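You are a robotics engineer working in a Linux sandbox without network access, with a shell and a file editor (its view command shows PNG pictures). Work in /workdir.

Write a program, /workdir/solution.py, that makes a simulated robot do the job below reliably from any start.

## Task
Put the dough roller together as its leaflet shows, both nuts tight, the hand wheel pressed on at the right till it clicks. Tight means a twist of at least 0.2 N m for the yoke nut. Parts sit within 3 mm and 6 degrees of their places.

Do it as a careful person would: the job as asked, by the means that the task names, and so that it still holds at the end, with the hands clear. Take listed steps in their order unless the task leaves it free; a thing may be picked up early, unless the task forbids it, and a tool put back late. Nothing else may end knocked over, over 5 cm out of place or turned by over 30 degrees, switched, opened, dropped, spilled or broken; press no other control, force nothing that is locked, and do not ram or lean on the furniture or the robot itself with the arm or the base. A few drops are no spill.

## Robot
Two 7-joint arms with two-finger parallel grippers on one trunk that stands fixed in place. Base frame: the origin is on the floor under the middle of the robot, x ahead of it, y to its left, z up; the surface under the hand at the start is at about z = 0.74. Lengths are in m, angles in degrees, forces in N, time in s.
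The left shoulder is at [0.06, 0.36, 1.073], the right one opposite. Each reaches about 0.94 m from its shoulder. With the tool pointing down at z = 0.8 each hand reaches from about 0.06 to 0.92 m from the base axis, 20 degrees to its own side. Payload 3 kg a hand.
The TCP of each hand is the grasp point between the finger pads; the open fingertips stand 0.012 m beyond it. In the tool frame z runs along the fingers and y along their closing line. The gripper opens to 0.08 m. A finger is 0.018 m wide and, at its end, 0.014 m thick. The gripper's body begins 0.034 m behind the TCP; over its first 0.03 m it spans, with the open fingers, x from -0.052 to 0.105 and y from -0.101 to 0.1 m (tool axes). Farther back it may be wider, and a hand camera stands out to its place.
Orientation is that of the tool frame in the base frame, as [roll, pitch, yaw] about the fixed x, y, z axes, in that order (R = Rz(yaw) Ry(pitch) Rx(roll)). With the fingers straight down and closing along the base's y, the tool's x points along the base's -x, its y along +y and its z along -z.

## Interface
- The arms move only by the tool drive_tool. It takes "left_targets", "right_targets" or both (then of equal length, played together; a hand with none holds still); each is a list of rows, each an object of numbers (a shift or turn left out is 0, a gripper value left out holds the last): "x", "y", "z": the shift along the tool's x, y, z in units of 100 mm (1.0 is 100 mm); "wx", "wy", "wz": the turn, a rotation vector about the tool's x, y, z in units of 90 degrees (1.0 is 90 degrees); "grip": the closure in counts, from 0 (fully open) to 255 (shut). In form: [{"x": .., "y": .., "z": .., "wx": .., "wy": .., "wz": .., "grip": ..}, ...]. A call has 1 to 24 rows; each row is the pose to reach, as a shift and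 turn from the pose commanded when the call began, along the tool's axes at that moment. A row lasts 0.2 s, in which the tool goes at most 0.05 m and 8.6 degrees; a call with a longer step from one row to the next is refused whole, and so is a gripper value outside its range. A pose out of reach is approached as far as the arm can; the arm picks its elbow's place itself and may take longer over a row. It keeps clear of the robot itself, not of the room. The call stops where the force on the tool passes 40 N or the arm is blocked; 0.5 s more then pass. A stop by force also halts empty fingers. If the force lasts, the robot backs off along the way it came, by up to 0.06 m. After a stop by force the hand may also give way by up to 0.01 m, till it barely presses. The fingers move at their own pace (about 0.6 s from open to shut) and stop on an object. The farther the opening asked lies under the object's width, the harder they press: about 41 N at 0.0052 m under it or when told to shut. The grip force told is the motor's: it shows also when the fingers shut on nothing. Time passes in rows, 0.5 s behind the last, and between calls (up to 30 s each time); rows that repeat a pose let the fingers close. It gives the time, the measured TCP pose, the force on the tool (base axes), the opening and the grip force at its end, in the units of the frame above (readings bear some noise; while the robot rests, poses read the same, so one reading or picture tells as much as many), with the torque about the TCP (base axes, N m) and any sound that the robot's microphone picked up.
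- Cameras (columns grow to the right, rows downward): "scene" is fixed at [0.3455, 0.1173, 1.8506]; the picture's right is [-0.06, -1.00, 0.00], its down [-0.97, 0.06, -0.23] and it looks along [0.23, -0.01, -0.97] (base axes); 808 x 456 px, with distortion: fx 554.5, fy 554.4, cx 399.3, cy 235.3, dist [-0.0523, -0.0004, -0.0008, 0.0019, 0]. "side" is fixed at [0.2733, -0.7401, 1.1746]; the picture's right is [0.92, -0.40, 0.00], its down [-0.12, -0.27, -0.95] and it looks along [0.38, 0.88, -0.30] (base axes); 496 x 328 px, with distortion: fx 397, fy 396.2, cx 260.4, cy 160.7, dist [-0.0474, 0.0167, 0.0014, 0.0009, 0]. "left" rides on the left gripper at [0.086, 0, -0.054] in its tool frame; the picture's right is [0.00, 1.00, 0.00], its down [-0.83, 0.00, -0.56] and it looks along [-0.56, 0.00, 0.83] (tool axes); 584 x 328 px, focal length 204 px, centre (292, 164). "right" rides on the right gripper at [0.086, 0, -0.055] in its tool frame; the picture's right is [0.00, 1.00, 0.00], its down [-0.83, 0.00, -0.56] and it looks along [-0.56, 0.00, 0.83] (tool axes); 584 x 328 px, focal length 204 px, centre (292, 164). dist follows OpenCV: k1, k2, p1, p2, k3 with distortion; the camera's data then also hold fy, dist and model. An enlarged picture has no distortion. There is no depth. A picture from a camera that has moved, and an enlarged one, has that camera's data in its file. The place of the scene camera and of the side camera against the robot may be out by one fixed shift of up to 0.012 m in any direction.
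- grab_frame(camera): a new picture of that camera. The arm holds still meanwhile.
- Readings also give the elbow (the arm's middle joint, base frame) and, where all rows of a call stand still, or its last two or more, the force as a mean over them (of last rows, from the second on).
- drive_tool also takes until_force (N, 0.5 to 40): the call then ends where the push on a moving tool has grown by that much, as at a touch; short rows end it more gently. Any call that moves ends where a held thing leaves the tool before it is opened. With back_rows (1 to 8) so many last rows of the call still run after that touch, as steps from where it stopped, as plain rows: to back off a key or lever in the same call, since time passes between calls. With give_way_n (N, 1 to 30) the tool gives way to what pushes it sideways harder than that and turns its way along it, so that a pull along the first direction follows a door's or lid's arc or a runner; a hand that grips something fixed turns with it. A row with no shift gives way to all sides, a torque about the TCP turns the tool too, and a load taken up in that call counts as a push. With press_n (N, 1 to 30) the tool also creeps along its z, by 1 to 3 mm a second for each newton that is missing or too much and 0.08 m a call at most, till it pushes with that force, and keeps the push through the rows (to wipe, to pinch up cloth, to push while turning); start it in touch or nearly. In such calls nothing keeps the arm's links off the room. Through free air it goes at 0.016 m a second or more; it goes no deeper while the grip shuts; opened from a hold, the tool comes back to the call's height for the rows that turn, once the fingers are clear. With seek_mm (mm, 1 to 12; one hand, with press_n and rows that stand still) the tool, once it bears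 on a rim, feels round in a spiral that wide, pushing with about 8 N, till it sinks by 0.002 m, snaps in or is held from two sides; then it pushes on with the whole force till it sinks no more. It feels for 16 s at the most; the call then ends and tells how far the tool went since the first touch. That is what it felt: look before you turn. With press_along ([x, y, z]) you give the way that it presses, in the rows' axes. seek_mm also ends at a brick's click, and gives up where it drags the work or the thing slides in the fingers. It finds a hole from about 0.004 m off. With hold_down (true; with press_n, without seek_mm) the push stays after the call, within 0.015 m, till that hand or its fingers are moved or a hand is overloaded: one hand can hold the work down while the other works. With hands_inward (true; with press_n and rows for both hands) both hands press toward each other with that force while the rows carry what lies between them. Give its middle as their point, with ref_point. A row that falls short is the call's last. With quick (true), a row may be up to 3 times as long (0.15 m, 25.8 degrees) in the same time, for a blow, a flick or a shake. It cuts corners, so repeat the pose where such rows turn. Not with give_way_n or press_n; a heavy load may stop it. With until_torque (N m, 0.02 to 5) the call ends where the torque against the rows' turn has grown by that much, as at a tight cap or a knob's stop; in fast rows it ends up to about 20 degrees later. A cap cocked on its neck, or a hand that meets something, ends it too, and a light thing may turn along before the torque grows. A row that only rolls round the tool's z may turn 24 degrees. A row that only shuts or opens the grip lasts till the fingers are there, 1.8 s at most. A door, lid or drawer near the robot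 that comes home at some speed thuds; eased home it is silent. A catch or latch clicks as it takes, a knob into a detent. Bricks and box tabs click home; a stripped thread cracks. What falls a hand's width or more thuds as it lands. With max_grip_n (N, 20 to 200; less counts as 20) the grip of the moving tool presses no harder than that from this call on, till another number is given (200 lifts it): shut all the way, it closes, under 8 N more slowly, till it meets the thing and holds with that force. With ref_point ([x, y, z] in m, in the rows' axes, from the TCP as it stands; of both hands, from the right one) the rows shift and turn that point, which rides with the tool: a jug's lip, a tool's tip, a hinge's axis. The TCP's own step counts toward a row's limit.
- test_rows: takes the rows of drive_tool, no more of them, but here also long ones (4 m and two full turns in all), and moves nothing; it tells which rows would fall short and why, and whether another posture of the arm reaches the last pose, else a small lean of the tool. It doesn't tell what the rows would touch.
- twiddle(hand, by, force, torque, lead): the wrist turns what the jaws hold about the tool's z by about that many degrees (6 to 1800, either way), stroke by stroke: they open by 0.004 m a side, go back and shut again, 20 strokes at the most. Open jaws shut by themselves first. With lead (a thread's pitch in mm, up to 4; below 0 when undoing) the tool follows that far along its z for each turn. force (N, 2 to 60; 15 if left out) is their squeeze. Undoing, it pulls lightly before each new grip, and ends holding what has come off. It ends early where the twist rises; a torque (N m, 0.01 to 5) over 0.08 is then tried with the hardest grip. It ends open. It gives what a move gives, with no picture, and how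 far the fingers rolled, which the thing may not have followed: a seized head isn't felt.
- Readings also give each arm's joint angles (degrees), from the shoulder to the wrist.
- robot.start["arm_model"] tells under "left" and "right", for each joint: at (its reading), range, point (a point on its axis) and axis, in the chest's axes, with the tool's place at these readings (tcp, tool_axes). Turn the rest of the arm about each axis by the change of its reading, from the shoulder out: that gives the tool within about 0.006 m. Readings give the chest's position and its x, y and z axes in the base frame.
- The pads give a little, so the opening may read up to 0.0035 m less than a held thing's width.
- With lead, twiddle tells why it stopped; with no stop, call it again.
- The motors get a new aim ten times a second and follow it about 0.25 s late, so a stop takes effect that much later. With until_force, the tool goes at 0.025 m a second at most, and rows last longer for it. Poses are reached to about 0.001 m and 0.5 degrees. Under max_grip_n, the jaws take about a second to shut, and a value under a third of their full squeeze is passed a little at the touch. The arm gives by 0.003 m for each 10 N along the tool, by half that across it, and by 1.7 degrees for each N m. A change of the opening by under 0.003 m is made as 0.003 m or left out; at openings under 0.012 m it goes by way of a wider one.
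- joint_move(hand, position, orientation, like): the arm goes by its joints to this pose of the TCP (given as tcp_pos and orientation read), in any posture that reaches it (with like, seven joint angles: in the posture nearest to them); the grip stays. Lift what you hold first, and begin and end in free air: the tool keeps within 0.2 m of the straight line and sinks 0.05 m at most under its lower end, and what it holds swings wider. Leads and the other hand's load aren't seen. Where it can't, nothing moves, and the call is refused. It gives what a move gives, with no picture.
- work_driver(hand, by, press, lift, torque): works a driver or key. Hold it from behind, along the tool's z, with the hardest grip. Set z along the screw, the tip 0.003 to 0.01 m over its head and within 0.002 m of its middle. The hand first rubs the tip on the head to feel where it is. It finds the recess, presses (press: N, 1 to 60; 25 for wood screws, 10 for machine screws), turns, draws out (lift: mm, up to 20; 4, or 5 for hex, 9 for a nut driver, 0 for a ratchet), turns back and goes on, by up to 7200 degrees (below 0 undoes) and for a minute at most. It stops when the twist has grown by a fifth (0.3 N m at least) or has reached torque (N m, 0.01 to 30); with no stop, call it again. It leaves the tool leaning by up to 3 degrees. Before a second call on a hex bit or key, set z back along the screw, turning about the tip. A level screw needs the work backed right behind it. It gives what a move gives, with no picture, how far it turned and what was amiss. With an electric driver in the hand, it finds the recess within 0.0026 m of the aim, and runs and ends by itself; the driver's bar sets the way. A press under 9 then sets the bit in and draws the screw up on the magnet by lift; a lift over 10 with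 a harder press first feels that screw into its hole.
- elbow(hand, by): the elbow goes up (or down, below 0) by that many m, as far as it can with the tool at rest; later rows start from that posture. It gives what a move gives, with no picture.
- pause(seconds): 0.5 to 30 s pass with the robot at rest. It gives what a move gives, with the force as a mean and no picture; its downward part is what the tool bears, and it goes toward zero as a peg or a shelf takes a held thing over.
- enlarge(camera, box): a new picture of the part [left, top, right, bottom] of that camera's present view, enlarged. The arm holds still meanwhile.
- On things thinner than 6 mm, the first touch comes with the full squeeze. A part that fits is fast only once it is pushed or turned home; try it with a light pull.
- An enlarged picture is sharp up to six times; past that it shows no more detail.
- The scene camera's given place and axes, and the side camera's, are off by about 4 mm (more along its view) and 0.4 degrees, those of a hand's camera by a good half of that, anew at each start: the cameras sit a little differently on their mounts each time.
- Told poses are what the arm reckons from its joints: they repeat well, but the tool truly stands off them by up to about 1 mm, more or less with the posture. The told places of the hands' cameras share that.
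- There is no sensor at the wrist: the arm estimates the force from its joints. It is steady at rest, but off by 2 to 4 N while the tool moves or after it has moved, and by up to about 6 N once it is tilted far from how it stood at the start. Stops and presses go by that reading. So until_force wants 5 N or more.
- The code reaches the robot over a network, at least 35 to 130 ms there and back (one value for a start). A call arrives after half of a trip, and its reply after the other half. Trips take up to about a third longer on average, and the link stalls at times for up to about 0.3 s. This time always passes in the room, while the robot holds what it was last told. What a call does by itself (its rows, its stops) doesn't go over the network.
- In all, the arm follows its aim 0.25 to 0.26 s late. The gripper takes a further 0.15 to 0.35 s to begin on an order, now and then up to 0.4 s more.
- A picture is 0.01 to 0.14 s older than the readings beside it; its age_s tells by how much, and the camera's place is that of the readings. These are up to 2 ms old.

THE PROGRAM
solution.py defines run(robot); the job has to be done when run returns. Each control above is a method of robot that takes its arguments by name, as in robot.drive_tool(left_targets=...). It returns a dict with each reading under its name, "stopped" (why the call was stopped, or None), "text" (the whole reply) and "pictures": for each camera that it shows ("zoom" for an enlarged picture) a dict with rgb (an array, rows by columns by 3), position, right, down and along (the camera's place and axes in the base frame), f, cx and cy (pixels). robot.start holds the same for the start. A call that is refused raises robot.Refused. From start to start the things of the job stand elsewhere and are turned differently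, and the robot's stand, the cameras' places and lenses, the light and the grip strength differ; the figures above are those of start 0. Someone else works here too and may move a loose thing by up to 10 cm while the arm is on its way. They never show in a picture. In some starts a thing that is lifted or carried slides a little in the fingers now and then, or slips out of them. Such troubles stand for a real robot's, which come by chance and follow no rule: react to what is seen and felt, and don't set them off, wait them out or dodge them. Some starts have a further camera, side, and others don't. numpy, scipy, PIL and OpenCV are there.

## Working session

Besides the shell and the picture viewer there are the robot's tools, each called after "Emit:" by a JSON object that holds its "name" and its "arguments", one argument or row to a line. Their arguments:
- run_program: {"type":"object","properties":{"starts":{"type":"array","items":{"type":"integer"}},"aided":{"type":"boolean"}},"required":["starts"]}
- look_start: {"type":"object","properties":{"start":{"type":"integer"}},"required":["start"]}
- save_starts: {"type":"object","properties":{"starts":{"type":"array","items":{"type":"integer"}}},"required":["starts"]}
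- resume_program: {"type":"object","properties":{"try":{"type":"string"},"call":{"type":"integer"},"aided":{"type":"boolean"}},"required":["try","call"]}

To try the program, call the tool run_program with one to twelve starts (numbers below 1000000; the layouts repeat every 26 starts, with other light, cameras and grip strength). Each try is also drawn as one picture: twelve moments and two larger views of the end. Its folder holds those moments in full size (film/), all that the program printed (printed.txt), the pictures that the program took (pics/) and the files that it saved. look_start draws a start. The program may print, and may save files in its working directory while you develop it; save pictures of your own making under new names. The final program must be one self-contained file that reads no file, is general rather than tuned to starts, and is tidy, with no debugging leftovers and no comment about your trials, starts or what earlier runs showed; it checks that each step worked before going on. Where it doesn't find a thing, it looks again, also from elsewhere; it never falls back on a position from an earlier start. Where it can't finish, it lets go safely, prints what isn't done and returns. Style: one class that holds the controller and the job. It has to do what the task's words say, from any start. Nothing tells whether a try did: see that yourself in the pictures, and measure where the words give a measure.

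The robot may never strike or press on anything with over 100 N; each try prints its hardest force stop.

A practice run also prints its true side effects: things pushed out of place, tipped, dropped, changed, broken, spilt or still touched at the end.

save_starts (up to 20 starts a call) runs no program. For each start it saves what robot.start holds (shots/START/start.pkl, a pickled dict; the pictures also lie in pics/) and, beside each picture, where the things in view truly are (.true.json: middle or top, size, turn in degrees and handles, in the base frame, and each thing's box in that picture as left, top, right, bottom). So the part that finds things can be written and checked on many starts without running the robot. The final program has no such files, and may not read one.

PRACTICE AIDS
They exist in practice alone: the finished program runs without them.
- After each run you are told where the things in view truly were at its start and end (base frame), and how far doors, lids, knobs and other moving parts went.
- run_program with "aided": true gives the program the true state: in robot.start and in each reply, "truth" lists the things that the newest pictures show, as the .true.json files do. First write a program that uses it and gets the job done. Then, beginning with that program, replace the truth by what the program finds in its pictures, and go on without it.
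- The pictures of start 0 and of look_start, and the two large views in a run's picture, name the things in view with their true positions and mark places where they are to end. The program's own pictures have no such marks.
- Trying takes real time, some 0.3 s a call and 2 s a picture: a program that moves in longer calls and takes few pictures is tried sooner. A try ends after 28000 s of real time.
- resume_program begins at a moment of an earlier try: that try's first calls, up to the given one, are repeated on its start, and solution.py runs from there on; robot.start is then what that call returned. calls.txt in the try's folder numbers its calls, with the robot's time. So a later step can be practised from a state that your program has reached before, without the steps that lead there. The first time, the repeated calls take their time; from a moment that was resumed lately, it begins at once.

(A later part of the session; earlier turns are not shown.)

```bash
cd /workdir; cat src/a_geometry.py src/b_shapes.py
```

```text
"""Assemble the dough roller as its leaflet shows.

Lengths are in mm and angles in degrees; poses are 4 x 4 matrices. Every part has an edge model
that is fitted to the hand cameras' pictures, and grasps are planned against a height map of what
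stands on the table.
"""
from heapq import heappop, heappush
from itertools import chain, combinations, islice, product, takewhile
from types import SimpleNamespace as Record

import cv2
import numpy as np
from scipy import fft
from scipy.linalg import block_diag, eigvalsh
from scipy.ndimage import gaussian_filter, maximum_filter1d
from scipy.spatial import KDTree
from scipy.spatial.transform import Rotation

# ---------------------------------------------------------------------------------------- poses

X, Y, Z = AXES = np.eye(3)
SAME = np.eye(4)
inv = np.linalg.inv
norm = np.linalg.norm


def pose(place=(0, 0, 0), axes=AXES):
    result = np.eye(4)
    result[:3, :3], result[:3, 3] = axes, place
    return result


def shift(x=0.0, y=0.0, z=0.0):
    return pose((x, y, z))


def turn(axis, angle):
    return pose(axes=cv2.Rodrigues(np.radians(angle) * np.asarray(axis, float))[0])


def motion(step):
    """The pose for a shift (first three values) and a rotation vector (last three)."""
    return pose(step[:3], turn(step[3:], 1.0)[:3, :3])


def step_of(move):
    return np.r_[move[:3, 3], Rotation.from_matrix(move[:3, :3]).as_rotvec(degrees=True)]


def gap(first, second):
    """Distance and angle between two poses."""
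    step = step_of(inv(first) @ second)
    return norm(step[:3]), norm(step[3:])


def apply(where, points):
    return np.asarray(points, float) @ where[:3, :3].T + where[:3, 3]


def unit(vectors):
    return vectors / (np.sqrt(dot(vectors, vectors))[..., None] + 1e-9)


def dot(first, second):
    return np.einsum("...i,...i", first, second)


def heading(vector):
    return np.degrees(np.arctan2(vector[1], vector[0]))


def wrap(angle):
    return (angle + 180) % 360 - 180


DOWN = turn(Y, 180)


# --------------------------------------------------------------------------------------- shapes
# A shape has edges (rows of point and direction), boxes (two corners) and rods (start, axis,
# radius, length). Boxes and rods hide edges and stand in the hand's way.

def line(start, end, spacing=1.5):
    start, end = np.array(start, float), np.array(end, float)
    length = norm(end - start)
    count = max(2, round(length / spacing))
    along = 0.7 + (length - 1.4) * (np.arange(count) + 0.5) / count
    direction = (end - start) / length
    return np.c_[start + along[:, None] * direction, np.tile(direction, (count, 1))]


def arc(centre, axis, radius, first=0, last=360, spacing=1.5):
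    count = max(6, round(np.radians(last - first) * radius / spacing))
    angle = np.radians(first + (np.arange(count) + 0.5) / count * (last - first))[:, None]
    u, v = AXES[(axis + 1) % 3], AXES[(axis + 2) % 3]
    return np.c_[centre + radius * (np.cos(angle) * u + np.sin(angle) * v),
                 np.cos(angle) * v - np.sin(angle) * u]


def corners(box):
    return np.array(list(product(*zip(*box))), float)


def outline(box, spacing=1.5):
    points = corners(box)
    return np.vstack([line(points[i], points[i | bit], spacing)
                      for i in range(8) for bit in (1, 2, 4) if not i & bit])


def shape(edges=(), boxes=(), rods=(), outlined=None):
    """The first `outlined` rods (all if None) also show their silhouettes."""
    boxes = np.sort(np.array(boxes, float).reshape(-1, 2, 3), axis=1)
    rods = [(np.array(start, float), *rest) for start, *rest in rods]
    ends = [corners(box) for box in boxes]
    for start, axis, radius, length in rods:
        across = radius * (1 - AXES[axis])
        ends.append(np.array([start - across, start + across + length * AXES[axis]]))
    ends = np.vstack(ends)
    bounds = np.array([ends.min(0), ends.max(0)])
    return Record(edges=np.vstack([np.empty((0, 6)), *edges]), boxes=boxes, rods=rods,
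                  outlined=rods[:outlined], bounds=bounds, radius=norm(ends, axis=1).max())


SIGNS = list(product((-1, 1), repeat=2))
SLOT_X, SLOT_Z = 75.0, 44.7
PIN_Y, PILLAR_Z, PIN_Z, STUD_Z = 19.2, 110.6, 122.0, 132.0
POST_X, POST_Y, POST_Z, POST_PIN_Z = 52.0, 48.0, 77.7, 89.0
BEARING_H, SPACER_H, YOKE_H, NUT_H, CHUTE_H = 22.0, 36.6, 12.0, 14.0, 14.0
STUB_START, STUB_END, HUB_X, RIM_X = 90.0, 108.0, -11.8, 7.5
BOARD_SIZE = np.array([760.0, 340.0, 12.0])
BASE_CORNER = np.array([94.6, 74.4, 14.0])


def frame_shape():
    """Origin under the base; the studs are at the back (+y) and the wheel goes to the right (+x)."""
    boxes = [[(*-BASE_CORNER[:2], 1.5), BASE_CORNER]]
    edges, rods = [outline(boxes[0], 4)], []
    for i, j in SIGNS:
        pillar = [(i * 69, j * 12.5, 14), (i * 81, j * 26, PILLAR_Z)]
        post = [(i * 46.2, j * 32.2, 14), (i * 57.7, j * 63.7, POST_Z)]
        boxes += [pillar, post, [(i * 69, 0, 14), (i * 81, j * 12.5, SLOT_Z)]]
        upright = outline(pillar, 2.5)
        edges += [upright[(abs(upright[:, 1]) > 13) | (upright[:, 2] > SLOT_Z)], outline(post, 2.5),
                  line((i * (SLOT_X + 6 * j), -12.5, SLOT_Z), (i * (SLOT_X + 6 * j), 12.5, SLOT_Z))]
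        for foot, top in (((i * SLOT_X, j * PIN_Y, PILLAR_Z), STUD_Z if j > 0 else PIN_Z),
                          ((i * POST_X, j * POST_Y, POST_Z), POST_PIN_Z)):
            rods.append((foot, 2, 3.0, top - foot[2] - 1))
            edges.append(arc((*foot[:2], top), 2, 2.0))
    return shape(edges, boxes, rods)


def block_shape(height, grooved):
    """An H-shaped block that slides between two pillars, with grooves in the given end faces."""
    top, groove = height / 2, 6.2
    floor = -top + groove * (-1 in grooved)
    boxes, edges = [[(-6.9, -11.7, floor), (6.9, 11.7, top - groove)]], []
    for i, j in SIGNS:
        boxes += [[(i * 6.9, j * groove, -top), (i * 11.85, j * 16.9, top)],
                  [(0, j * groove, -top), (i * 6.9, j * 11.7, top)],
                  [(i * 6.9, 0, floor), (i * 11.85, j * groove, top - groove)]]
        path = [(0, 11.7), (6.9, 11.7), (6.9, 16.9), (11.85, 16.9)]
        edges += [line((i * x, j * y, -top), (i * x, j * y, top)) for x, y in path[1:]]
        for end in (-1, 1):
            rim = path + ([(11.85, groove), (0, groove)] if end in grooved else [(11.85, 0)])
            points = [(i * x, j * y, end * top) for x, y in rim]
            edges += [line(a, b) for a, b in zip(points, points[1:])]
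    for i, end in product((-1, 1), grooved):
        edges.append(arc((i * 11.85, 0, end * (top + 0.3)), 0, groove + 0.1, 95 + 90 * end, 265 + 90 * end))
    return shape(edges, boxes)


def roller_shape(stub):
    rods = [((-61, 0, 0), 0, 18.0, 122), ((-89.5, 0, 0), 0, 6.0, 28.5), ((61, 0, 0), 0, 6.0, 28.5)]
    edges = [arc((i * x, 0, 0), 0, radius) for i in (-1, 1) for x, radius in ((60.7, 18), (62, 16.7), (89.7, 5.7))]
    if stub:
        rods.append(((89.5, 0, 0), 0, 4.9, STUB_END - STUB_START))
        edges.append(arc((STUB_END - 0.5, 0, 0), 0, 4.7))
    return shape(edges, rods=rods)


def yoke_shape():
    box = [(-9.7, -30, -YOKE_H / 2), (9.7, 30, YOKE_H / 2)]
    holes = [arc((0, j * PIN_Y, k * YOKE_H / 2), 2, 3.65, spacing=0.8) for j, k in SIGNS]
    return shape([outline(box), *holes], [box])


def nut_shape():
    edges = [arc((0, 0, k * z), 2, radius, spacing=spacing) for k in (-1, 1)
             for z, radius, spacing in ((7, 13.25, 1.2), (7, 4.1, 0.8), (6, 14.0, 2.0))]
    return shape(edges, rods=[((0, 0, -6), 2, 14.0, 12), ((0, 0, -7), 2, 13.2, NUT_H)], outlined=1)


def chute_shape():
    low, plate = -CHUTE_H / 2, 2.8 - CHUTE_H / 2
    boxes, edges = [[(-45.1, -27.9, low), (45.1, 27.9, plate)]], []
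    for i in (-1, 1):
        boxes.append([(i * 45.1, -27.9, low), (i * 59, 27.9, -low)])
        edges += [outline(boxes[-1], 2), line((i * 45.1, -27.9, plate), (i * 45.1, 27.9, plate), 2),
                  line((-45.1, i * 27.9, plate), (45.1, i * 27.9, plate), 2),
                  *(arc((i * POST_X, 0, z), 2, 3.7, spacing=1.0) for z in (low, -low))]
    return shape(edges, boxes)


def wheel_shape():
    """Axis along x, the handle on the +x side at +y. A ring of short rods stands for the rim."""
    rods = [((HUB_X, 0, 0), 0, 12.0, RIM_X - HUB_X), ((13, 35, 0), 0, 5.5, 15), ((RIM_X, 35, 0), 0, 4.0, 23.5)]
    rods += [((-RIM_X, 36 * np.cos(a), 36 * np.sin(a)), 0, 3.6, 15) for a in np.radians(range(0, 360, 9))]
    edges = [arc((x, 0, 0), 0, radius) for x in (HUB_X, RIM_X) for radius in (12.0, 5.45)]
    edges += [arc((i * x, 0, 0), 0, radius, spacing=2.5)
              for i in (-1, 1) for x, radius in ((5.5, 40.0), (7.55, 38.0), (7.55, 32.0))]
    return shape([*edges, arc((31, 35, 0), 0, 4.0)], rods=rods, outlined=2)


def board_shape():
    """Origin in the middle of the top; +y is the back. Chocks and a cradle hold rollers and wheel."""
    top = [(*-BOARD_SIZE[:2] / 2, -BOARD_SIZE[2]), (*BOARD_SIZE[:2] / 2, 0)]
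    chocks = [[(-275 + i * 44, y + j * 13, 0), (-275 + i * 57, y + j * 22, 8)] for y in (50, 120) for i, j in SIGNS]
    cradle = [[(336 + i * 8, 64, 0), (336 + i * 16, 138, 23)] for i in (-1, 1)]
    cradle += [[(320, 101 + j * 27, 0), (352, 101 + j * 37, 23)] for j in (-1, 1)]
    edges = outline(top, 10)
    return shape([edges[edges[:, 2] == 0]], [top, *chocks, *cradle])


def leaflet_shape(margin=0.0):
    """A leaning sheet with a printed grid, the origin in the middle of its foot; steps fill it out."""
    lines = [((-210, up), (210, up)) for up in (0, 93, 176, 260, 297)] + [((x, 0), (x, 297)) for x in (-210, -101, 210)]
    lines += [((0, 93), (0, 260)), ((101, 93), (101, 260)), ((50, 8), (50, 93))]
    sheet = shift(0, 6, 5) @ turn(X, 60)
    steps = [[(-210 - margin, 9.3 * k - 3, 0), (210 + margin, 200 + margin, 16.1 * k + 4)] for k in range(17)]
    return shape([line(*apply(sheet, np.c_[ends, (0, 0)]), 4) for ends in lines], steps)


def finger_shape(width):
    """Both fingers in the tool frame, at the given opening."""
    slices = ((9, 0, 14, -7, 12), (10, 8, 19, -13, -6), (10.5, 12, 23.5, -19, -13), (10.5, 12, 26.5, -34, -19))
    return shape(boxes=[[(-x, j * (width / 2 + near), low), (x, j * (width / 2 + far), high)]
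                        for j in (-1, 1) for x, near, far, low, high in slices])


def pad_shape(width):
    """The edges of the black finger pads that face the hand's camera."""
    paths = [((8.75, 9.5, -5.5), (8.75, 9.5, 7)), ((-8, 7.8, -6.5), (8, 7.8, -6.5)), ((8.75, 1, 9.3), (8.75, 9, 9.3)),
             ((8.75, 1, -5.7), (8.75, 9, -5.7)), ((-8.75, 1, -5.7), (-8.75, 8, -5.7))]
    return shape([line(*(path + Y * width / 2) * (1, j, 1), 0.4) for path in paths for j in (-1, 1)], HOUSING.boxes)


# The gripper's body, the block on its back, its camera with the bracket, and the wrist.
PALM = shape(boxes=[[(-21, -101, -60), (21, 101, -35)], [(-29, -101, -150), (29, 101, -60)],
                    [(-51, -21, -86), (-27, 21, -49)], [(76, -13, -84), (101, 13, -49)],
                    [(101, -13, -84), (111, 13, -57)], [(28, -6, -104), (80, 6, -68)],
                    [(-46, -46, -210), (46, 46, -105)]])
HOUSING = shape(boxes=PALM.boxes[:2])


def solids(body, where):
    """The corners of boxes that together fill a body."""
    boxes = list(body.boxes)
    for start, axis, radius, length in body.rods:
        for angle in np.radians((15, 35, 55, 75)):
            half = radius * 1.06 * (np.cos(angle) * AXES[axis - 1] + np.sin(angle) * AXES[axis - 2])
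            boxes.append([start - half, start + half + length * AXES[axis]])
    return apply(where, np.array(boxes)[:, list(product((0, 1), repeat=3)), (0, 1, 2)])


def hidden(body, points, eye):
    """Which points the body hides from the eye, all in the body's own frame."""
    rays = eye - points + 1e-9
    low = (body.boxes[:, 0, None] + 0.15 - points) / rays
    high = (body.boxes[:, 1, None] - 0.15 - points) / rays
    enter, leave = np.minimum(low, high).max(2), np.maximum(low, high).min(2)
    result = ((enter < leave) & (leave > 0) & (enter < 1)).any(0)
    for start, axis, radius, length in body.rods:
        offset, across = points - start, 1 - AXES[axis]
        a, b = rays ** 2 @ across, (offset * rays) @ across
        spread = b * b - a * (offset ** 2 @ across - (radius - 0.15) ** 2)
        root = np.sqrt(np.maximum(spread, 0))
        ends = (np.array([[0.15], [length - 0.15]]) - offset[:, axis]) / rays[:, axis]
        enter, leave = np.maximum((-b - root) / a, ends.min(0)), np.minimum((root - b) / a, ends.max(0))
        result |= (enter < leave) & (leave > 0) & (enter < 1)
    return result


def touches(body, points, margin):
    """Whether any of the points, in the body's own frame, lies in it or this close to it."""
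    points = points[((points > body.bounds[0] - margin) & (points < body.bounds[1] + margin)).all(1)]
    hits = [((points > low - margin) & (points < high + margin)).all(1) for low, high in body.boxes]
    for start, axis, radius, length in body.rods:
        offset = points - start
        hits.append((offset ** 2 @ (1 - AXES[axis]) < (radius + margin) ** 2)
                    & (abs(offset[:, axis] - length / 2) < length / 2 + margin))
    return np.any(hits)


def seen_edges(body, eye):
    """The edges and silhouettes that show from the eye, in the body's own frame."""
    edges = [body.edges]
    for start, axis, radius, length in body.outlined:
        toward = (eye - start) * (1 - AXES[axis])
        distance = max(norm(toward), radius)
        toward, ratio = toward / distance, radius / distance
        aside = np.cross(AXES[axis], toward) * np.sqrt(1 - ratio ** 2)
        for side in (-1, 1):
            foot = start + radius * (ratio * toward + side * aside)
            edges.append(line(foot, foot + length * AXES[axis], 1.5 + length / 100))
    edges = np.vstack(edges)
    return edges[~hidden(body, edges[:, :3], eye)]
```

```bash
cd /workdir; cat src/c_vision.py src/d_parts.py
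```

```text
# --------------------------------------------------------------------------------------- vision

def view_of(data):
    left, _, right = np.linalg.svd(np.array([data["right"], data["down"], data["along"]]).T)
    return pose(np.array(data["position"]) * 1000, left @ right)


def picture_of(data, trim=SAME, fingers=()):
    """A picture with its camera; `trim` corrects the camera's pose, `fingers` are in the way."""
    return Record(rgb=data["rgb"], view=view_of(data) @ trim, f=data["f"], fingers=fingers,
                  centre=np.array([data["cx"], data["cy"]]) - 0.5, slopes=slopes(data["rgb"]))


def project(picture, points):
    """Pixels and depths of points in the base frame."""
    local = (np.asarray(points, float) - picture.view[:3, 3]) @ picture.view[:3, :3]
    depth = np.maximum(local[..., 2], 1.0)
    return local[..., :2] / depth[..., None] * picture.f + picture.centre, depth


def on_level(picture, pixel, level):
    """Where the ray through a pixel meets a level plane."""
    ray = picture.view[:3, :3] @ np.r_[(np.asarray(pixel) - picture.centre) / picture.f, 1]
    return picture.view[:3, 3] + ray * (level - picture.view[2, 3]) / min(ray[2], -1e-3)


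def inside(picture, pixels, margin=3):
    return ((pixels > margin) & (pixels < np.array(picture.rgb.shape[1::-1]) - 1 - margin)).all(-1)


def slopes(rgb):
    """Colour gradients, with dark regions brightened."""
    image = cv2.GaussianBlur(16 * np.sqrt(rgb.astype(np.float32) + 8), (0, 0), 0.9)
    return cv2.Sobel(image, -1, 1, 0) / 8, cv2.Sobel(image, -1, 0, 1) / 8


def firmness(slope):
    """From 0 for noise and soft shadows to 1 for a clear edge."""
    return slope ** 2 / (slope ** 2 + 16)


def edge_field(rgb):
    """Per pixel a complex number: the edge's firmness and twice its normal's angle."""
    across, down = slopes(rgb)
    field = ((across + 1j * down) ** 2).sum(2)
    return (field * firmness(np.sqrt(abs(field))) / (abs(field) + 1e-6)).astype(np.complex64)


def edge_pixels(picture, body, where, others=()):
    """The points, pixels, depths and pixel normals of a body's edges as a picture shows them."""
    eye = picture.view[:3, 3]
    edges = seen_edges(body, apply(inv(where), eye))
    points = apply(where, edges[:, :3])
    pixels, depth = project(picture, points)
    along = project(picture, points + edges[:, 3:] @ where[:3, :3].T * 0.1)[0] - pixels
    length = norm(along, axis=1)
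    keep = length * depth > 0.025 * picture.f
    for other, place in others:
        back = inv(place)
        keep[keep] = ~hidden(other, apply(back, points[keep]), apply(back, eye))
    return points[keep], pixels[keep], depth[keep], along[keep, ::-1] * (-1, 1) / length[keep, None]


def probe(picture, body, where, others, reach):
    """Search across each edge of the body, `reach` mm either way, for edges in the picture."""
    points, pixels, depth, normals = edge_pixels(picture, body, where, [*others, *picture.fingers])
    keep = inside(picture, pixels)
    if keep.sum() < 8:
        return None
    points, pixels, depth, normals = points[keep], pixels[keep], depth[keep], normals[keep]
    grain = np.median(depth) / picture.f
    span = int(np.clip(reach / grain, 3, 30))
    offsets = np.arange(-span, span + 1.0)
    spots = (pixels[:, None] + normals[:, None] * offsets[:, None]).astype(np.float32)
    across, down = (cv2.remap(slope, spots, None, cv2.INTER_LINEAR) for slope in picture.slopes)
    nx, ny = normals[:, 0, None, None], normals[:, 1, None, None]
    slope = np.maximum(norm(across * nx + down * ny, axis=2) - 1.5 * norm(across * ny - down * nx, axis=2), 0)
    before, middle, after = slope[:, :-2], slope[:, 1:-1], slope[:, 2:]
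    peak = (middle >= before) & (middle > after)
    fine = np.where(peak, 0.5 * (after - before) / np.maximum(2 * middle - before - after, 1e-6), 0)
    return Record(points=points, depth=depth, normals=normals, pixels=pixels, grain=grain,
                  offsets=(offsets[1:-1] + fine) * depth[:, None] / picture.f,
                  weights=peak * firmness(middle))


def colours(picture, points):
    """Red, green and blue at those of the points that are in the picture."""
    pixels = project(picture, points)[0]
    columns, rows = pixels[inside(picture, pixels)].round().astype(int).T
    return picture.rgb[rows, columns]


def yellow_count(picture, points):
    """How many of the points are yellower than almost all of the picture."""
    there, all_over = (rgb @ (0, 1, -1) / (rgb.sum(-1) + 40.0) for rgb in (colours(picture, points), picture.rgb[::9, ::9]))
    return (there > np.percentile(all_over, 95) + 0.04).sum()


def sighting(pictures, what, where, others=()):
    """How well the pictures bear out a pose.

    share: the part of its edges that shows, in the direction or on the side where least does.
    evidence: the edges that show less those that are missing, and yellow paint where it belongs.
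    Edges that fall together count once.
    """
    rows = [np.zeros((0, 5))]
    for picture in pictures:
        found = probe(picture, what.shape, where, others, 1.5)
        if found:
            leeway = max(0.35, 0.9 * found.grain)
            marks = (found.weights * np.exp(-0.5 * (found.offsets / leeway) ** 2)).max(1)
            weights = 1 / KDTree(found.pixels).query_ball_point(found.pixels, 0.7 / found.grain, return_length=True)
            sides = heading((found.pixels - np.average(found.pixels, 0, weights)).T)
            rows.append(np.c_[marks, weights, sides, found.normals])
    rows = np.vstack(rows)
    (marks, weights, sides), normals = rows[:, :3].T, rows[:, 3:]
    by_direction = eigvalsh(normals.T * weights * marks @ normals, normals.T * weights @ normals + 5 * np.eye(2))[0]
    sectors = weights * (abs(wrap(sides - np.arange(0, 360, 45)[:, None])) < 60)
    by_side = ((sectors @ marks + 1) / (sectors.sum(1) + 3)).min()
    paint_seen = sum(yellow_count(picture, apply(where, what.yellow)) for picture in pictures if len(what.yellow))
    return Record(kind=what, where=where, share=min(by_direction, 1.8 * by_side),
                  evidence=weights @ (marks - 0.3) + 2 * paint_seen)


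def likeliest(sightings):
    """The sighting with most evidence; the first one wins a close race."""
    return max(sightings, key=lambda seen: seen.evidence + 4 * (seen is sightings[0]))


def clearly_better(first, second):
    """The first sighting, unless the second has clearly more evidence."""
    return second if second.evidence > first.evidence + 0.15 * abs(first.evidence) + 5 else first


def edge_rows(picture, found, where):
    """How the edges move in the picture with the body (six columns) and with the camera (six)."""
    slant = ((found.pixels - picture.centre) * found.normals).sum(1) / picture.f
    local = np.c_[found.normals, -slant]
    world = local @ picture.view[:3, :3].T
    arms = apply(inv(picture.view), found.points)
    return np.c_[world, np.radians(np.cross(found.points - where[:3, 3], world)),
                 -local, -np.radians(np.cross(arms, local))]


def fit(pictures, body, where, slack, others=(), reaches=(3, 1.5, 0.8), camera_slack=(0,) * 6):
    """Move a body till its edges lie on those in the pictures.

    The columns of `slack` are the shifts and turns that it may well make. With `camera_slack` the
    camera may move on its mount too, and the pictures' views are corrected.
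    """
    spread = block_diag(slack, np.diag(camera_slack))
    moved = np.zeros(12)
    for reach in reaches:
        probes = [(picture, probe(picture, body, where, others, reach)) for picture in pictures]
        probes = [(edge_rows(picture, found, where) @ spread, found) for picture, found in probes if found]
        step = np.zeros(12)
        for share in np.geomspace(0.5, 0.17, 7):
            normal, pull = np.eye(12), -moved
            for rows, found in probes:
                width = max(share * reach, 0.7 * found.grain, 0.15)
                near = found.weights * np.exp(-0.5 * ((found.offsets - (rows @ step)[:, None]) / width) ** 2)
                total = near.sum(1)
                weight = total / (total + 0.15) / (0.5 + 1.5 * found.grain) ** 2
                normal = normal + rows.T @ (rows * weight[:, None])
                pull = pull + rows.T @ (weight * (near * found.offsets).sum(1) / (total + 1e-9))
            step = np.linalg.solve(normal, pull)
        moved = moved + step
        step = spread @ step
        where = pose(where[:3, 3] + step[:3], turn(step[3:6], 1.0)[:3, :3] @ where[:3, :3])
        for picture in pictures if np.any(camera_slack) else ():
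            picture.view = picture.view @ motion(step[6:])
    return where


def paint(image, points, value):
    cv2.fillConvexPoly(image, cv2.convexHull(np.round(np.clip(points, -1e4, 1e4)).astype(np.int32)), float(value))


def lens(picture):
    """The matrix from a direction in the base frame to a pixel."""
    return np.c_[picture.f * AXES[:, :2], (*picture.centre, 1)] @ picture.view[:3, :3].T


def plan_view(picture, middle, size, grain, others):
    """The picture's edges as if the camera looked straight down, with the other bodies left out."""
    eye = picture.view[:3, 3]
    plan = Record(view=pose(eye, DOWN[:3, :3]), f=(eye[2] - middle[2]) / grain, centre=np.zeros(2))
    plan.centre = size / 2 - project(plan, middle)[0]
    warp = lens(plan) @ inv(lens(picture))
    rgb = cv2.GaussianBlur(picture.rgb, (0, 0), 0.35 * grain * picture.f / norm(middle - eye))
    free = cv2.warpPerspective(np.ones(rgb.shape[:2], np.uint8), warp, (size, size))
    free = cv2.erode(free, np.ones((5, 5)))
    for box in (box for body in (*others, *picture.fingers) for box in solids(*body)):
        if box[:, 2].max() < eye[2]:
            paint(free, project(plan, box)[0], 0)
    plan.field = edge_field(cv2.warpPerspective(rgb, warp, (size, size))) * cv2.erode(free, np.ones((3, 3)))
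    return plan


def peaks(image, count):
    """The highest local maxima: (value, pixel)."""
    rows, columns = np.nonzero(image == cv2.dilate(image, np.ones((3, 3))))
    order = np.argsort(-image[rows, columns])[:count]
    return zip(image[rows, columns][order], np.c_[columns, rows][order])


def scan(picture, body, guesses, reach, grain, others=()):
    """Slide each guessed pose up to `reach` mm over the picture; give (match, pose), the best first."""
    span = int(reach / grain) + 1
    size = fft.next_fast_len(int(2.5 * body.radius / grain) + 2 * span + 8)
    plan = plan_view(picture, guesses[0][:3, 3], size, grain, others)
    spectrum = fft.fft2(plan.field)
    results = []
    for guess in guesses:
        _, pixels, _, normals = edge_pixels(plan, body, guess)
        cells = np.round(pixels).astype(int) % size
        template = np.zeros((size, size), np.complex64)
        rarity = 1 / dot(normals @ (normals.T @ normals), normals)
        template[cells[:, 1], cells[:, 0]] = (normals @ (1, 1j)) ** 2 * rarity
        match = fft.ifft2(spectrum * fft.fft2(template).conj()).real
        match = np.roll(match, span, (0, 1))[:2 * span + 1, :2 * span + 1]
        for value, pixel in peaks(match / (abs(template).sum() + 20 * rarity.mean()), 3):
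            place = on_level(plan, project(plan, guess[:3, 3])[0] + pixel - span, guess[2, 3])
            results.append((value, pose(place, guess[:3, :3])))
    return sorted(results, key=lambda result: -result[0])


def busy_spots(picture, middle, reach, others):
    """Places where edges of all directions crowd together, as on a small part: (strength, pose)."""
    plan = plan_view(picture, middle, int(2 * reach), 1.0, others)
    busy = gaussian_filter(abs(plan.field), 11) - abs(gaussian_filter(plan.field, 11))
    return [(value, pose(on_level(plan, pixel, middle[2]))) for value, pixel in peaks(busy, 12)]


def distinct(matches, count, distance, angle=17):
    """The poses of the first matches that differ by this distance or angle."""
    poses = []
    for _, where in matches:
        if len(poses) < count and not any(np.less(gap(where, other), (distance, angle)).all() for other in poses):
            poses.append(where)
    return poses


def refit(pictures, what, guesses, slack, others=(), reaches=(3, 1.5, 0.8)):
    """Fit a kind of thing from each guess; `slack` is for level and upright shifts and turns."""
    slack = np.repeat(np.array(slack, float), (2, 1, 2, 1))
    sightings = []
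    for guess in guesses:
        spread = np.diag(slack)
        if what.spin is not None:
            axis = guess[:3, :3] @ what.spin
            spread[3:, 3:] -= np.outer(axis, axis * slack[3:])
        sightings.append(sighting(pictures, what, fit(pictures, what.shape, guess, spread, others, reaches), others))
    return likeliest(sightings)


# ---------------------------------------------------------------------------------------- parts
# A grasp is the tool's pose in the part's frame, the width between the pads, a cost, and whether
# the part can be fitted with it or only be moved about.

def pinches(width, closing, leans, backs=(0,), places=(SAME,), cost=0.0, fits=True):
    """Grasps that close along the part's x or y, leaning about that line, either way round."""
    across = turn(Z, 90) if closing is X else SAME
    return [(place @ across @ turn(Y, lean) @ shift(z=back) @ turn(Z, flip) @ DOWN, width, cost + 0.15 * rank, fits)
            for place in places for lean in leans for rank, back in enumerate(backs) for flip in (0, 180)]


def grasp_set(grasps, play=0.0, lifts=True):
    """With `play` the part may turn in the fingers, which then shut by so much more."""
    tools, widths, costs, fits = (np.array([grasp[k] for grasp in grasps]) for k in range(4))
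    return Record(tools=tools.reshape(-1, 4, 4), widths=widths, costs=costs, fits=fits.astype(bool), play=play, lifts=lifts)


def block_grasps(height):
    rise = height / 2 - 9
    around = np.arange(-180, 180, 7.5)
    return [*pinches(24, X, np.arange(-30, 31, 7.5), (9,), [shift(z=rise)]),
            *pinches(24, X, np.arange(150, 211, 7.5), (9,), [shift(z=-rise)]),
            *pinches(24, X, around, (5, 9), cost=0.5), *pinches(34, Y, around, (5, 9), cost=0.5, fits=False)]


def roller_grasps():
    """Near the middle, as a roller droops out of the fingers otherwise."""
    rolls = [turn(X, roll) for roll in (0, -6, 6, -12, 12, -18, 18, -21, 21, -24, 24)]
    return [grasp for x in (0, -12, 12, -24, 24, -32, 32) for back, cost in ((2, 0), (7, 0.3), (9, 2)) for grasp in pinches(
        36, Y, LEANS, (back,), [shift(x) @ roll for roll in rolls], cost + (x / 16) ** 2, abs(x) < 30)]


def drag_grasps(what):
    """Toward an end, for pulling a roller along its axis."""
    ends = [(way * x, width) for way in (-1, 1) for x, width in ((38, 36), (53, 36), (72, 12), (82, 12))]
    rolls = [turn(X, roll) for roll in range(-28, 29, 4)]
    return grasp_set([grasp for x, width in ends + [(99, 10)] * (what is DRIVE) for grasp in pinches(
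        width, Y, range(-35, 36, 7), (4, 8, 10), [shift(x) @ roll for roll in rolls], fits=False)], 2, False)


def rough_grasps(what, where):
    """From above in any direction, for shifting a part that cannot be taken by its faces."""
    points = apply(where, corners(what.shape.bounds))
    places = [shift(*where[:2, 3], points[:, 2].max() - 6) @ turn(Z, yaw) for yaw in range(0, 180, 12)]
    widths = [np.ptp(points @ place[:3, 1]) for place in places]
    return grasp_set([grasp for place, width in zip(places, widths) if width < 64 for grasp in pinches(
        width, Y, LEANS + (-40, 40), (2, 8, 11), [inv(where) @ place], (width - min(widths)) / 10, False)],
        max(widths) - np.ptp(what.shape.bounds, axis=0).min())


def yoke_grasps():
    faces = [SAME, turn(Y, 180)]
    return [*pinches(60, Y, np.arange(-60, 61, 7.5), (8, 10, 12), faces), *pinches(20, X, LEANS, (8, 10), faces, 0.5)]


def nut_grasps():
    """Only an upright hand can spin a nut."""
    sides = [turn(Z, angle) for angle in range(0, 180, 20)]
    return [*pinches(28, Y, (0,), (8, 10), sides), *pinches(28, Y, (-12, 12, -24, 24), (8, 10), sides, fits=False)]


def chute_grasps():
    return [*pinches(14, X, LEANS, (9.3, 11, 12.5), [shift(x, y) for x in (-52, 52) for y in (0, -9, 9, -16, 16)]),
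            *pinches(56, Y, LEANS, (7.5, 10), [shift(x) for x in (-50, 50)], 0.5, fits=False)]


def wheel_grasps():
    """By the handle, or by the faces of the rim with the fingers pointing at the hub or past it."""
    return [*pinches(11, Y, range(-40, 41, 8), (5, 8), [shift(22, 35) @ turn(X, roll) for roll in range(-45, 46, 15)]),
            *pinches(15, X, range(-50, 51, 10), (3,), [turn(X, a) @ shift(z=37) for a in range(0, 360, 10)])]


def hub_pushes():
    """Tool poses, from the middle of the hub's face, with the edge of the shut fingertips on it."""
    return np.array([turn(X, roll) @ turn(Y, lean) @ shift(9, 0, 12) @ turn(Z, flip) @ DOWN
                     for roll in range(-40, 41, 10) for lean in range(10, 51, 5) for flip in (0, 180)])


def kind(name, body, seats=(), grasps=(), alike=(SAME,), rests=(SAME,), twins=(), tilts=((SAME, 0),),
         entry=0.0, way=Z, stop=0, spin=None, fall=0, yellow=np.empty((0, 3))):
    """What is known of a kind of thing.

    seats: its places on the frame. alike: turns with which it fits there as well. rests: the ways
    in which it can lie, the right way up first. twins: turns that hardly change its look. tilts:
    how it may be held as it is laid down, with costs. entry: how far from its seat it meets its
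    guides. way: the side from which it comes. stop: how far from its seat a thread or catch may
    hold it up. spin: the axis about which it is round. fall: how far it may slide down by itself.
    yellow: points where it is painted so.
    """
    return Record(name=name, shape=body, seats=seats, grasps=grasp_set(grasps), alike=alike, rests=rests,
                  twins=twins, tilts=tilts, entry=entry, way=way, stop=stop, spin=spin, fall=fall, yellow=yellow)


def both_sides(y, z):
    return [shift(x, y, z) for x in (-SLOT_X, SLOT_X)]


LEANS = (0, -8, 8, -16, 16, -24, 24, -32, 32)
HALF_TURN = [SAME, turn(Z, 180)]
ANY_HALF_TURN = [*HALF_TURN, turn(X, 180), turn(Y, 180)]
ROLLS = [turn(X, roll) for roll in (0, -6, 6, -12, 12, -18, 18)]
FACES = [SAME, turn(X, 180), turn(Y, 90), turn(Y, -90), turn(X, 90), turn(X, -90)]
TIPPING = [(SAME, 0), *((turn(axis, angle), abs(angle) / 6) for axis in (X, Y) for angle in (-15, -7.5, 7.5, 15))]
ROLLING = [(roll, 0) for roll in ROLLS]
TIPS = [turn(Z, angle) @ turn(X, 22) @ turn(Z, -angle) for angle in range(0, 360, 45)]
FLAT, LOOSE = (3, 0.7, 0.4, 4), (3, 3, 6, 6)
DRIVE_Z = SLOT_Z + BEARING_H
PRESSURE_Z = DRIVE_Z + SPACER_H

BOARD = kind("board", board_shape())
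LEAFLET = kind("leaflet", leaflet_shape())
LEAFLET_ZONE = leaflet_shape(100)
FRAME = kind("frame", frame_shape(), twins=HALF_TURN[1:])
TOWERS, CHOCKS = (shape(boxes=body.boxes[1:], rods=body.rods) for body in (FRAME.shape, BOARD.shape))
BEARING = kind("bearing", block_shape(BEARING_H, (1,)), both_sides(0, SLOT_Z + BEARING_H / 2),
               block_grasps(BEARING_H), HALF_TURN, FACES, [turn(X, 180)], TIPPING, PILLAR_Z - SLOT_Z, fall=42)
DRIVE = kind("drive roller", roller_shape(True), [shift(z=DRIVE_Z)], roller_grasps(), ROLLS, twins=HALF_TURN[1:],
             tilts=ROLLING, entry=PILLAR_Z - DRIVE_Z + 6, spin=X, fall=4)
SPACER = kind("spacer", block_shape(SPACER_H, (-1, 1)), both_sides(0, DRIVE_Z + SPACER_H / 2),
              block_grasps(SPACER_H), ANY_HALF_TURN, FACES, (), TIPPING, PILLAR_Z - DRIVE_Z, fall=12)
PRESSURE = kind("pressure roller", roller_shape(False), [shift(z=PRESSURE_Z)], roller_grasps(),
                [roll @ flip for roll in ROLLS for flip in HALF_TURN], tilts=ROLLING, entry=18, spin=X)
YOKE = kind("yoke", yoke_shape(), both_sides(0, PILLAR_Z + YOKE_H / 2), yoke_grasps(), ANY_HALF_TURN,
            FACES[:4], (), TIPPING, STUD_Z - PILLAR_Z)
NUT = kind("nut", nut_shape(), both_sides(PIN_Y, PILLAR_Z + YOKE_H + NUT_H / 2), nut_grasps(),
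           [turn(Z, angle) for angle in range(0, 360, 20)], entry=STUD_Z - PILLAR_Z - YOKE_H, stop=7.8, spin=Z)
CHUTE = kind("chute", chute_shape(), [shift(0, y, POST_Z + CHUTE_H / 2) for y in (-POST_Y, POST_Y)],
             chute_grasps(), HALF_TURN, twins=[turn(X, 180)], entry=POST_PIN_Z - POST_Z, fall=3)
WHEEL = kind("hand wheel", wheel_shape(), [shift(STUB_START - HUB_X, 0, DRIVE_Z)], wheel_grasps(),
             [turn(X, angle) for angle in range(-210, 31, 5)], [SAME, turn(Y, -90)],
             [flip @ turn(X, angle) for flip in HALF_TURN for angle in range(0, 360, 9)], entry=STUB_END - STUB_START,
             way=X, stop=10, yellow=line((12, 35, 0), (30, 35, 0))[:, :3])
STEPS = [BEARING, DRIVE, SPACER, PRESSURE, YOKE, NUT, CHUTE, WHEEL]


RACKS = {DRIVE.name: (-275, 120, 20), PRESSURE.name: (-275, 50, 20), WHEEL.name: (336, 101, 40)}
BY_SIZE = [DRIVE, PRESSURE, CHUTE, WHEEL, YOKE, SPACER, BEARING, NUT]


def part(what, where):
    """A part on the table; `seat` is its pose on the frame once it is there."""
    return Record(kind=what, where=where, seat=None)


def height_range(body, where):
    """The lowest and highest z of a body."""
    heights = [apply(where, corners(box))[:, 2] for box in body.boxes]
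    for start, axis, radius, length in body.rods:
        ends = apply(where, [start, start + length * AXES[axis]])[:, 2]
        swell = radius * np.sqrt(max(0, 1 - where[2, axis] ** 2))
        heights += [ends - swell, ends + swell]
    heights = np.concatenate(heights)
    return heights.min(), heights.max()


def resting(body, axes, place, level):
    """The pose with these axes at this place that just touches a level surface."""
    where = pose((*place[:2], 0), axes[:3, :3])
    return shift(z=level - height_range(body, where)[0]) @ where


def misturn(what, where):
    """The angle by which a part lying so has to be tipped to be the right way up."""
    return np.degrees(np.arccos(np.clip(max((where @ alike)[2, 2] for alike in what.alike), -1, 1)))


def rest_of(what, where):
    return max(what.rests, key=lambda rest: rest[2, :3] @ where[2, :3])


def better_rests(item):
    """The ways of lying that are clearly nearer to the right way up."""
    return [rest for rest in item.kind.rests if misturn(item.kind, rest) < misturn(item.kind, item.where) - 45]


def settled(what, where, level):
    """How a part that is let go in this pose comes to lie on a level surface."""
    rest = rest_of(what, where)
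    return resting(what.shape, turn(Z, heading((where @ inv(rest))[:2, 0])) @ rest, where[:2, 3], level)


def lyings(what, place, level, grain, tips=(SAME,)):
    """The ways in which a part can lie at a place, leaving out those that look alike."""
    faces = {tuple(abs(rest[2, :3]).round()): rest for rest in reversed(what.rests)}.values()
    yaws = np.arange(0, 1 if what is NUT else 180, np.degrees(3 * grain / what.shape.radius))
    return [resting(what.shape, tip @ turn(Z, yaw) @ face, place, level) for tip in tips for face in faces for yaw in yaws]


def grounded(picture, what, where, level_at):
    """Slide a pose along the line of sight till the part rests on what is under it."""
    if what.spin is X:
        where = where @ turn(X, -np.degrees(np.arctan2(where[2, 1], where[2, 2])))
    height = resting(what.shape, where, where[:2, 3], level_at(where[:3, 3]))[2, 3]
    return pose(on_level(picture, project(picture, where[:3, 3])[0], height), where[:3, :3])


def best_twin(pictures, seen, slack, others):
    """Decide between a sighting and the turns of it that look much the same."""
    twins = [sighting(pictures, seen.kind, seen.where @ twin, others) for twin in seen.kind.twins]
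    guesses = [twin.where for twin in sorted(twins, key=lambda twin: -twin.evidence)[:2]]
    return refit(pictures, seen.kind, [seen.where, *guesses], slack, others, (1.5, 0.8))


def recognise(picture, what, rough, level_at, others):
    """Work out how a part lies, flat or else tipped, that is thought to be near a rough pose."""
    grain, place, sightings = max(0.9, what.shape.radius / 45), rough[:3, 3], []
    for tips, slack in (([SAME], FLAT), (TIPS, LOOSE)):
        matches = scan(picture, what.shape, lyings(what, place, level_at(place), grain, tips), 20, grain)
        guesses = [grounded(picture, what, guess, level_at) for guess in (rough, *distinct(matches, 8, 2.5))]
        sightings.append(best_twin([picture], refit([picture], what, guesses, slack, others), slack, others))
        if sightings[0].share > 0.6:
            break
    return clearly_better(sightings[0], sightings[-1])


def convincing(picture, seen):
    """Enough of the part shows, only spacers are blue, and the drive roller has its stub."""
    if seen.kind is DRIVE:
        return seen.share > 0.27 and seen.evidence > max(40, sighting([picture], PRESSURE, seen.where).evidence)
    if seen.share < (0.22 if seen.evidence > 80 else 0.36):
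        return False
    red, _, blue = np.median(colours(picture, edge_pixels(picture, seen.kind.shape, seen.where)[0]), axis=0)
    return seen.kind not in (BEARING, SPACER) or (blue > red) == (seen.kind is SPACER)
```

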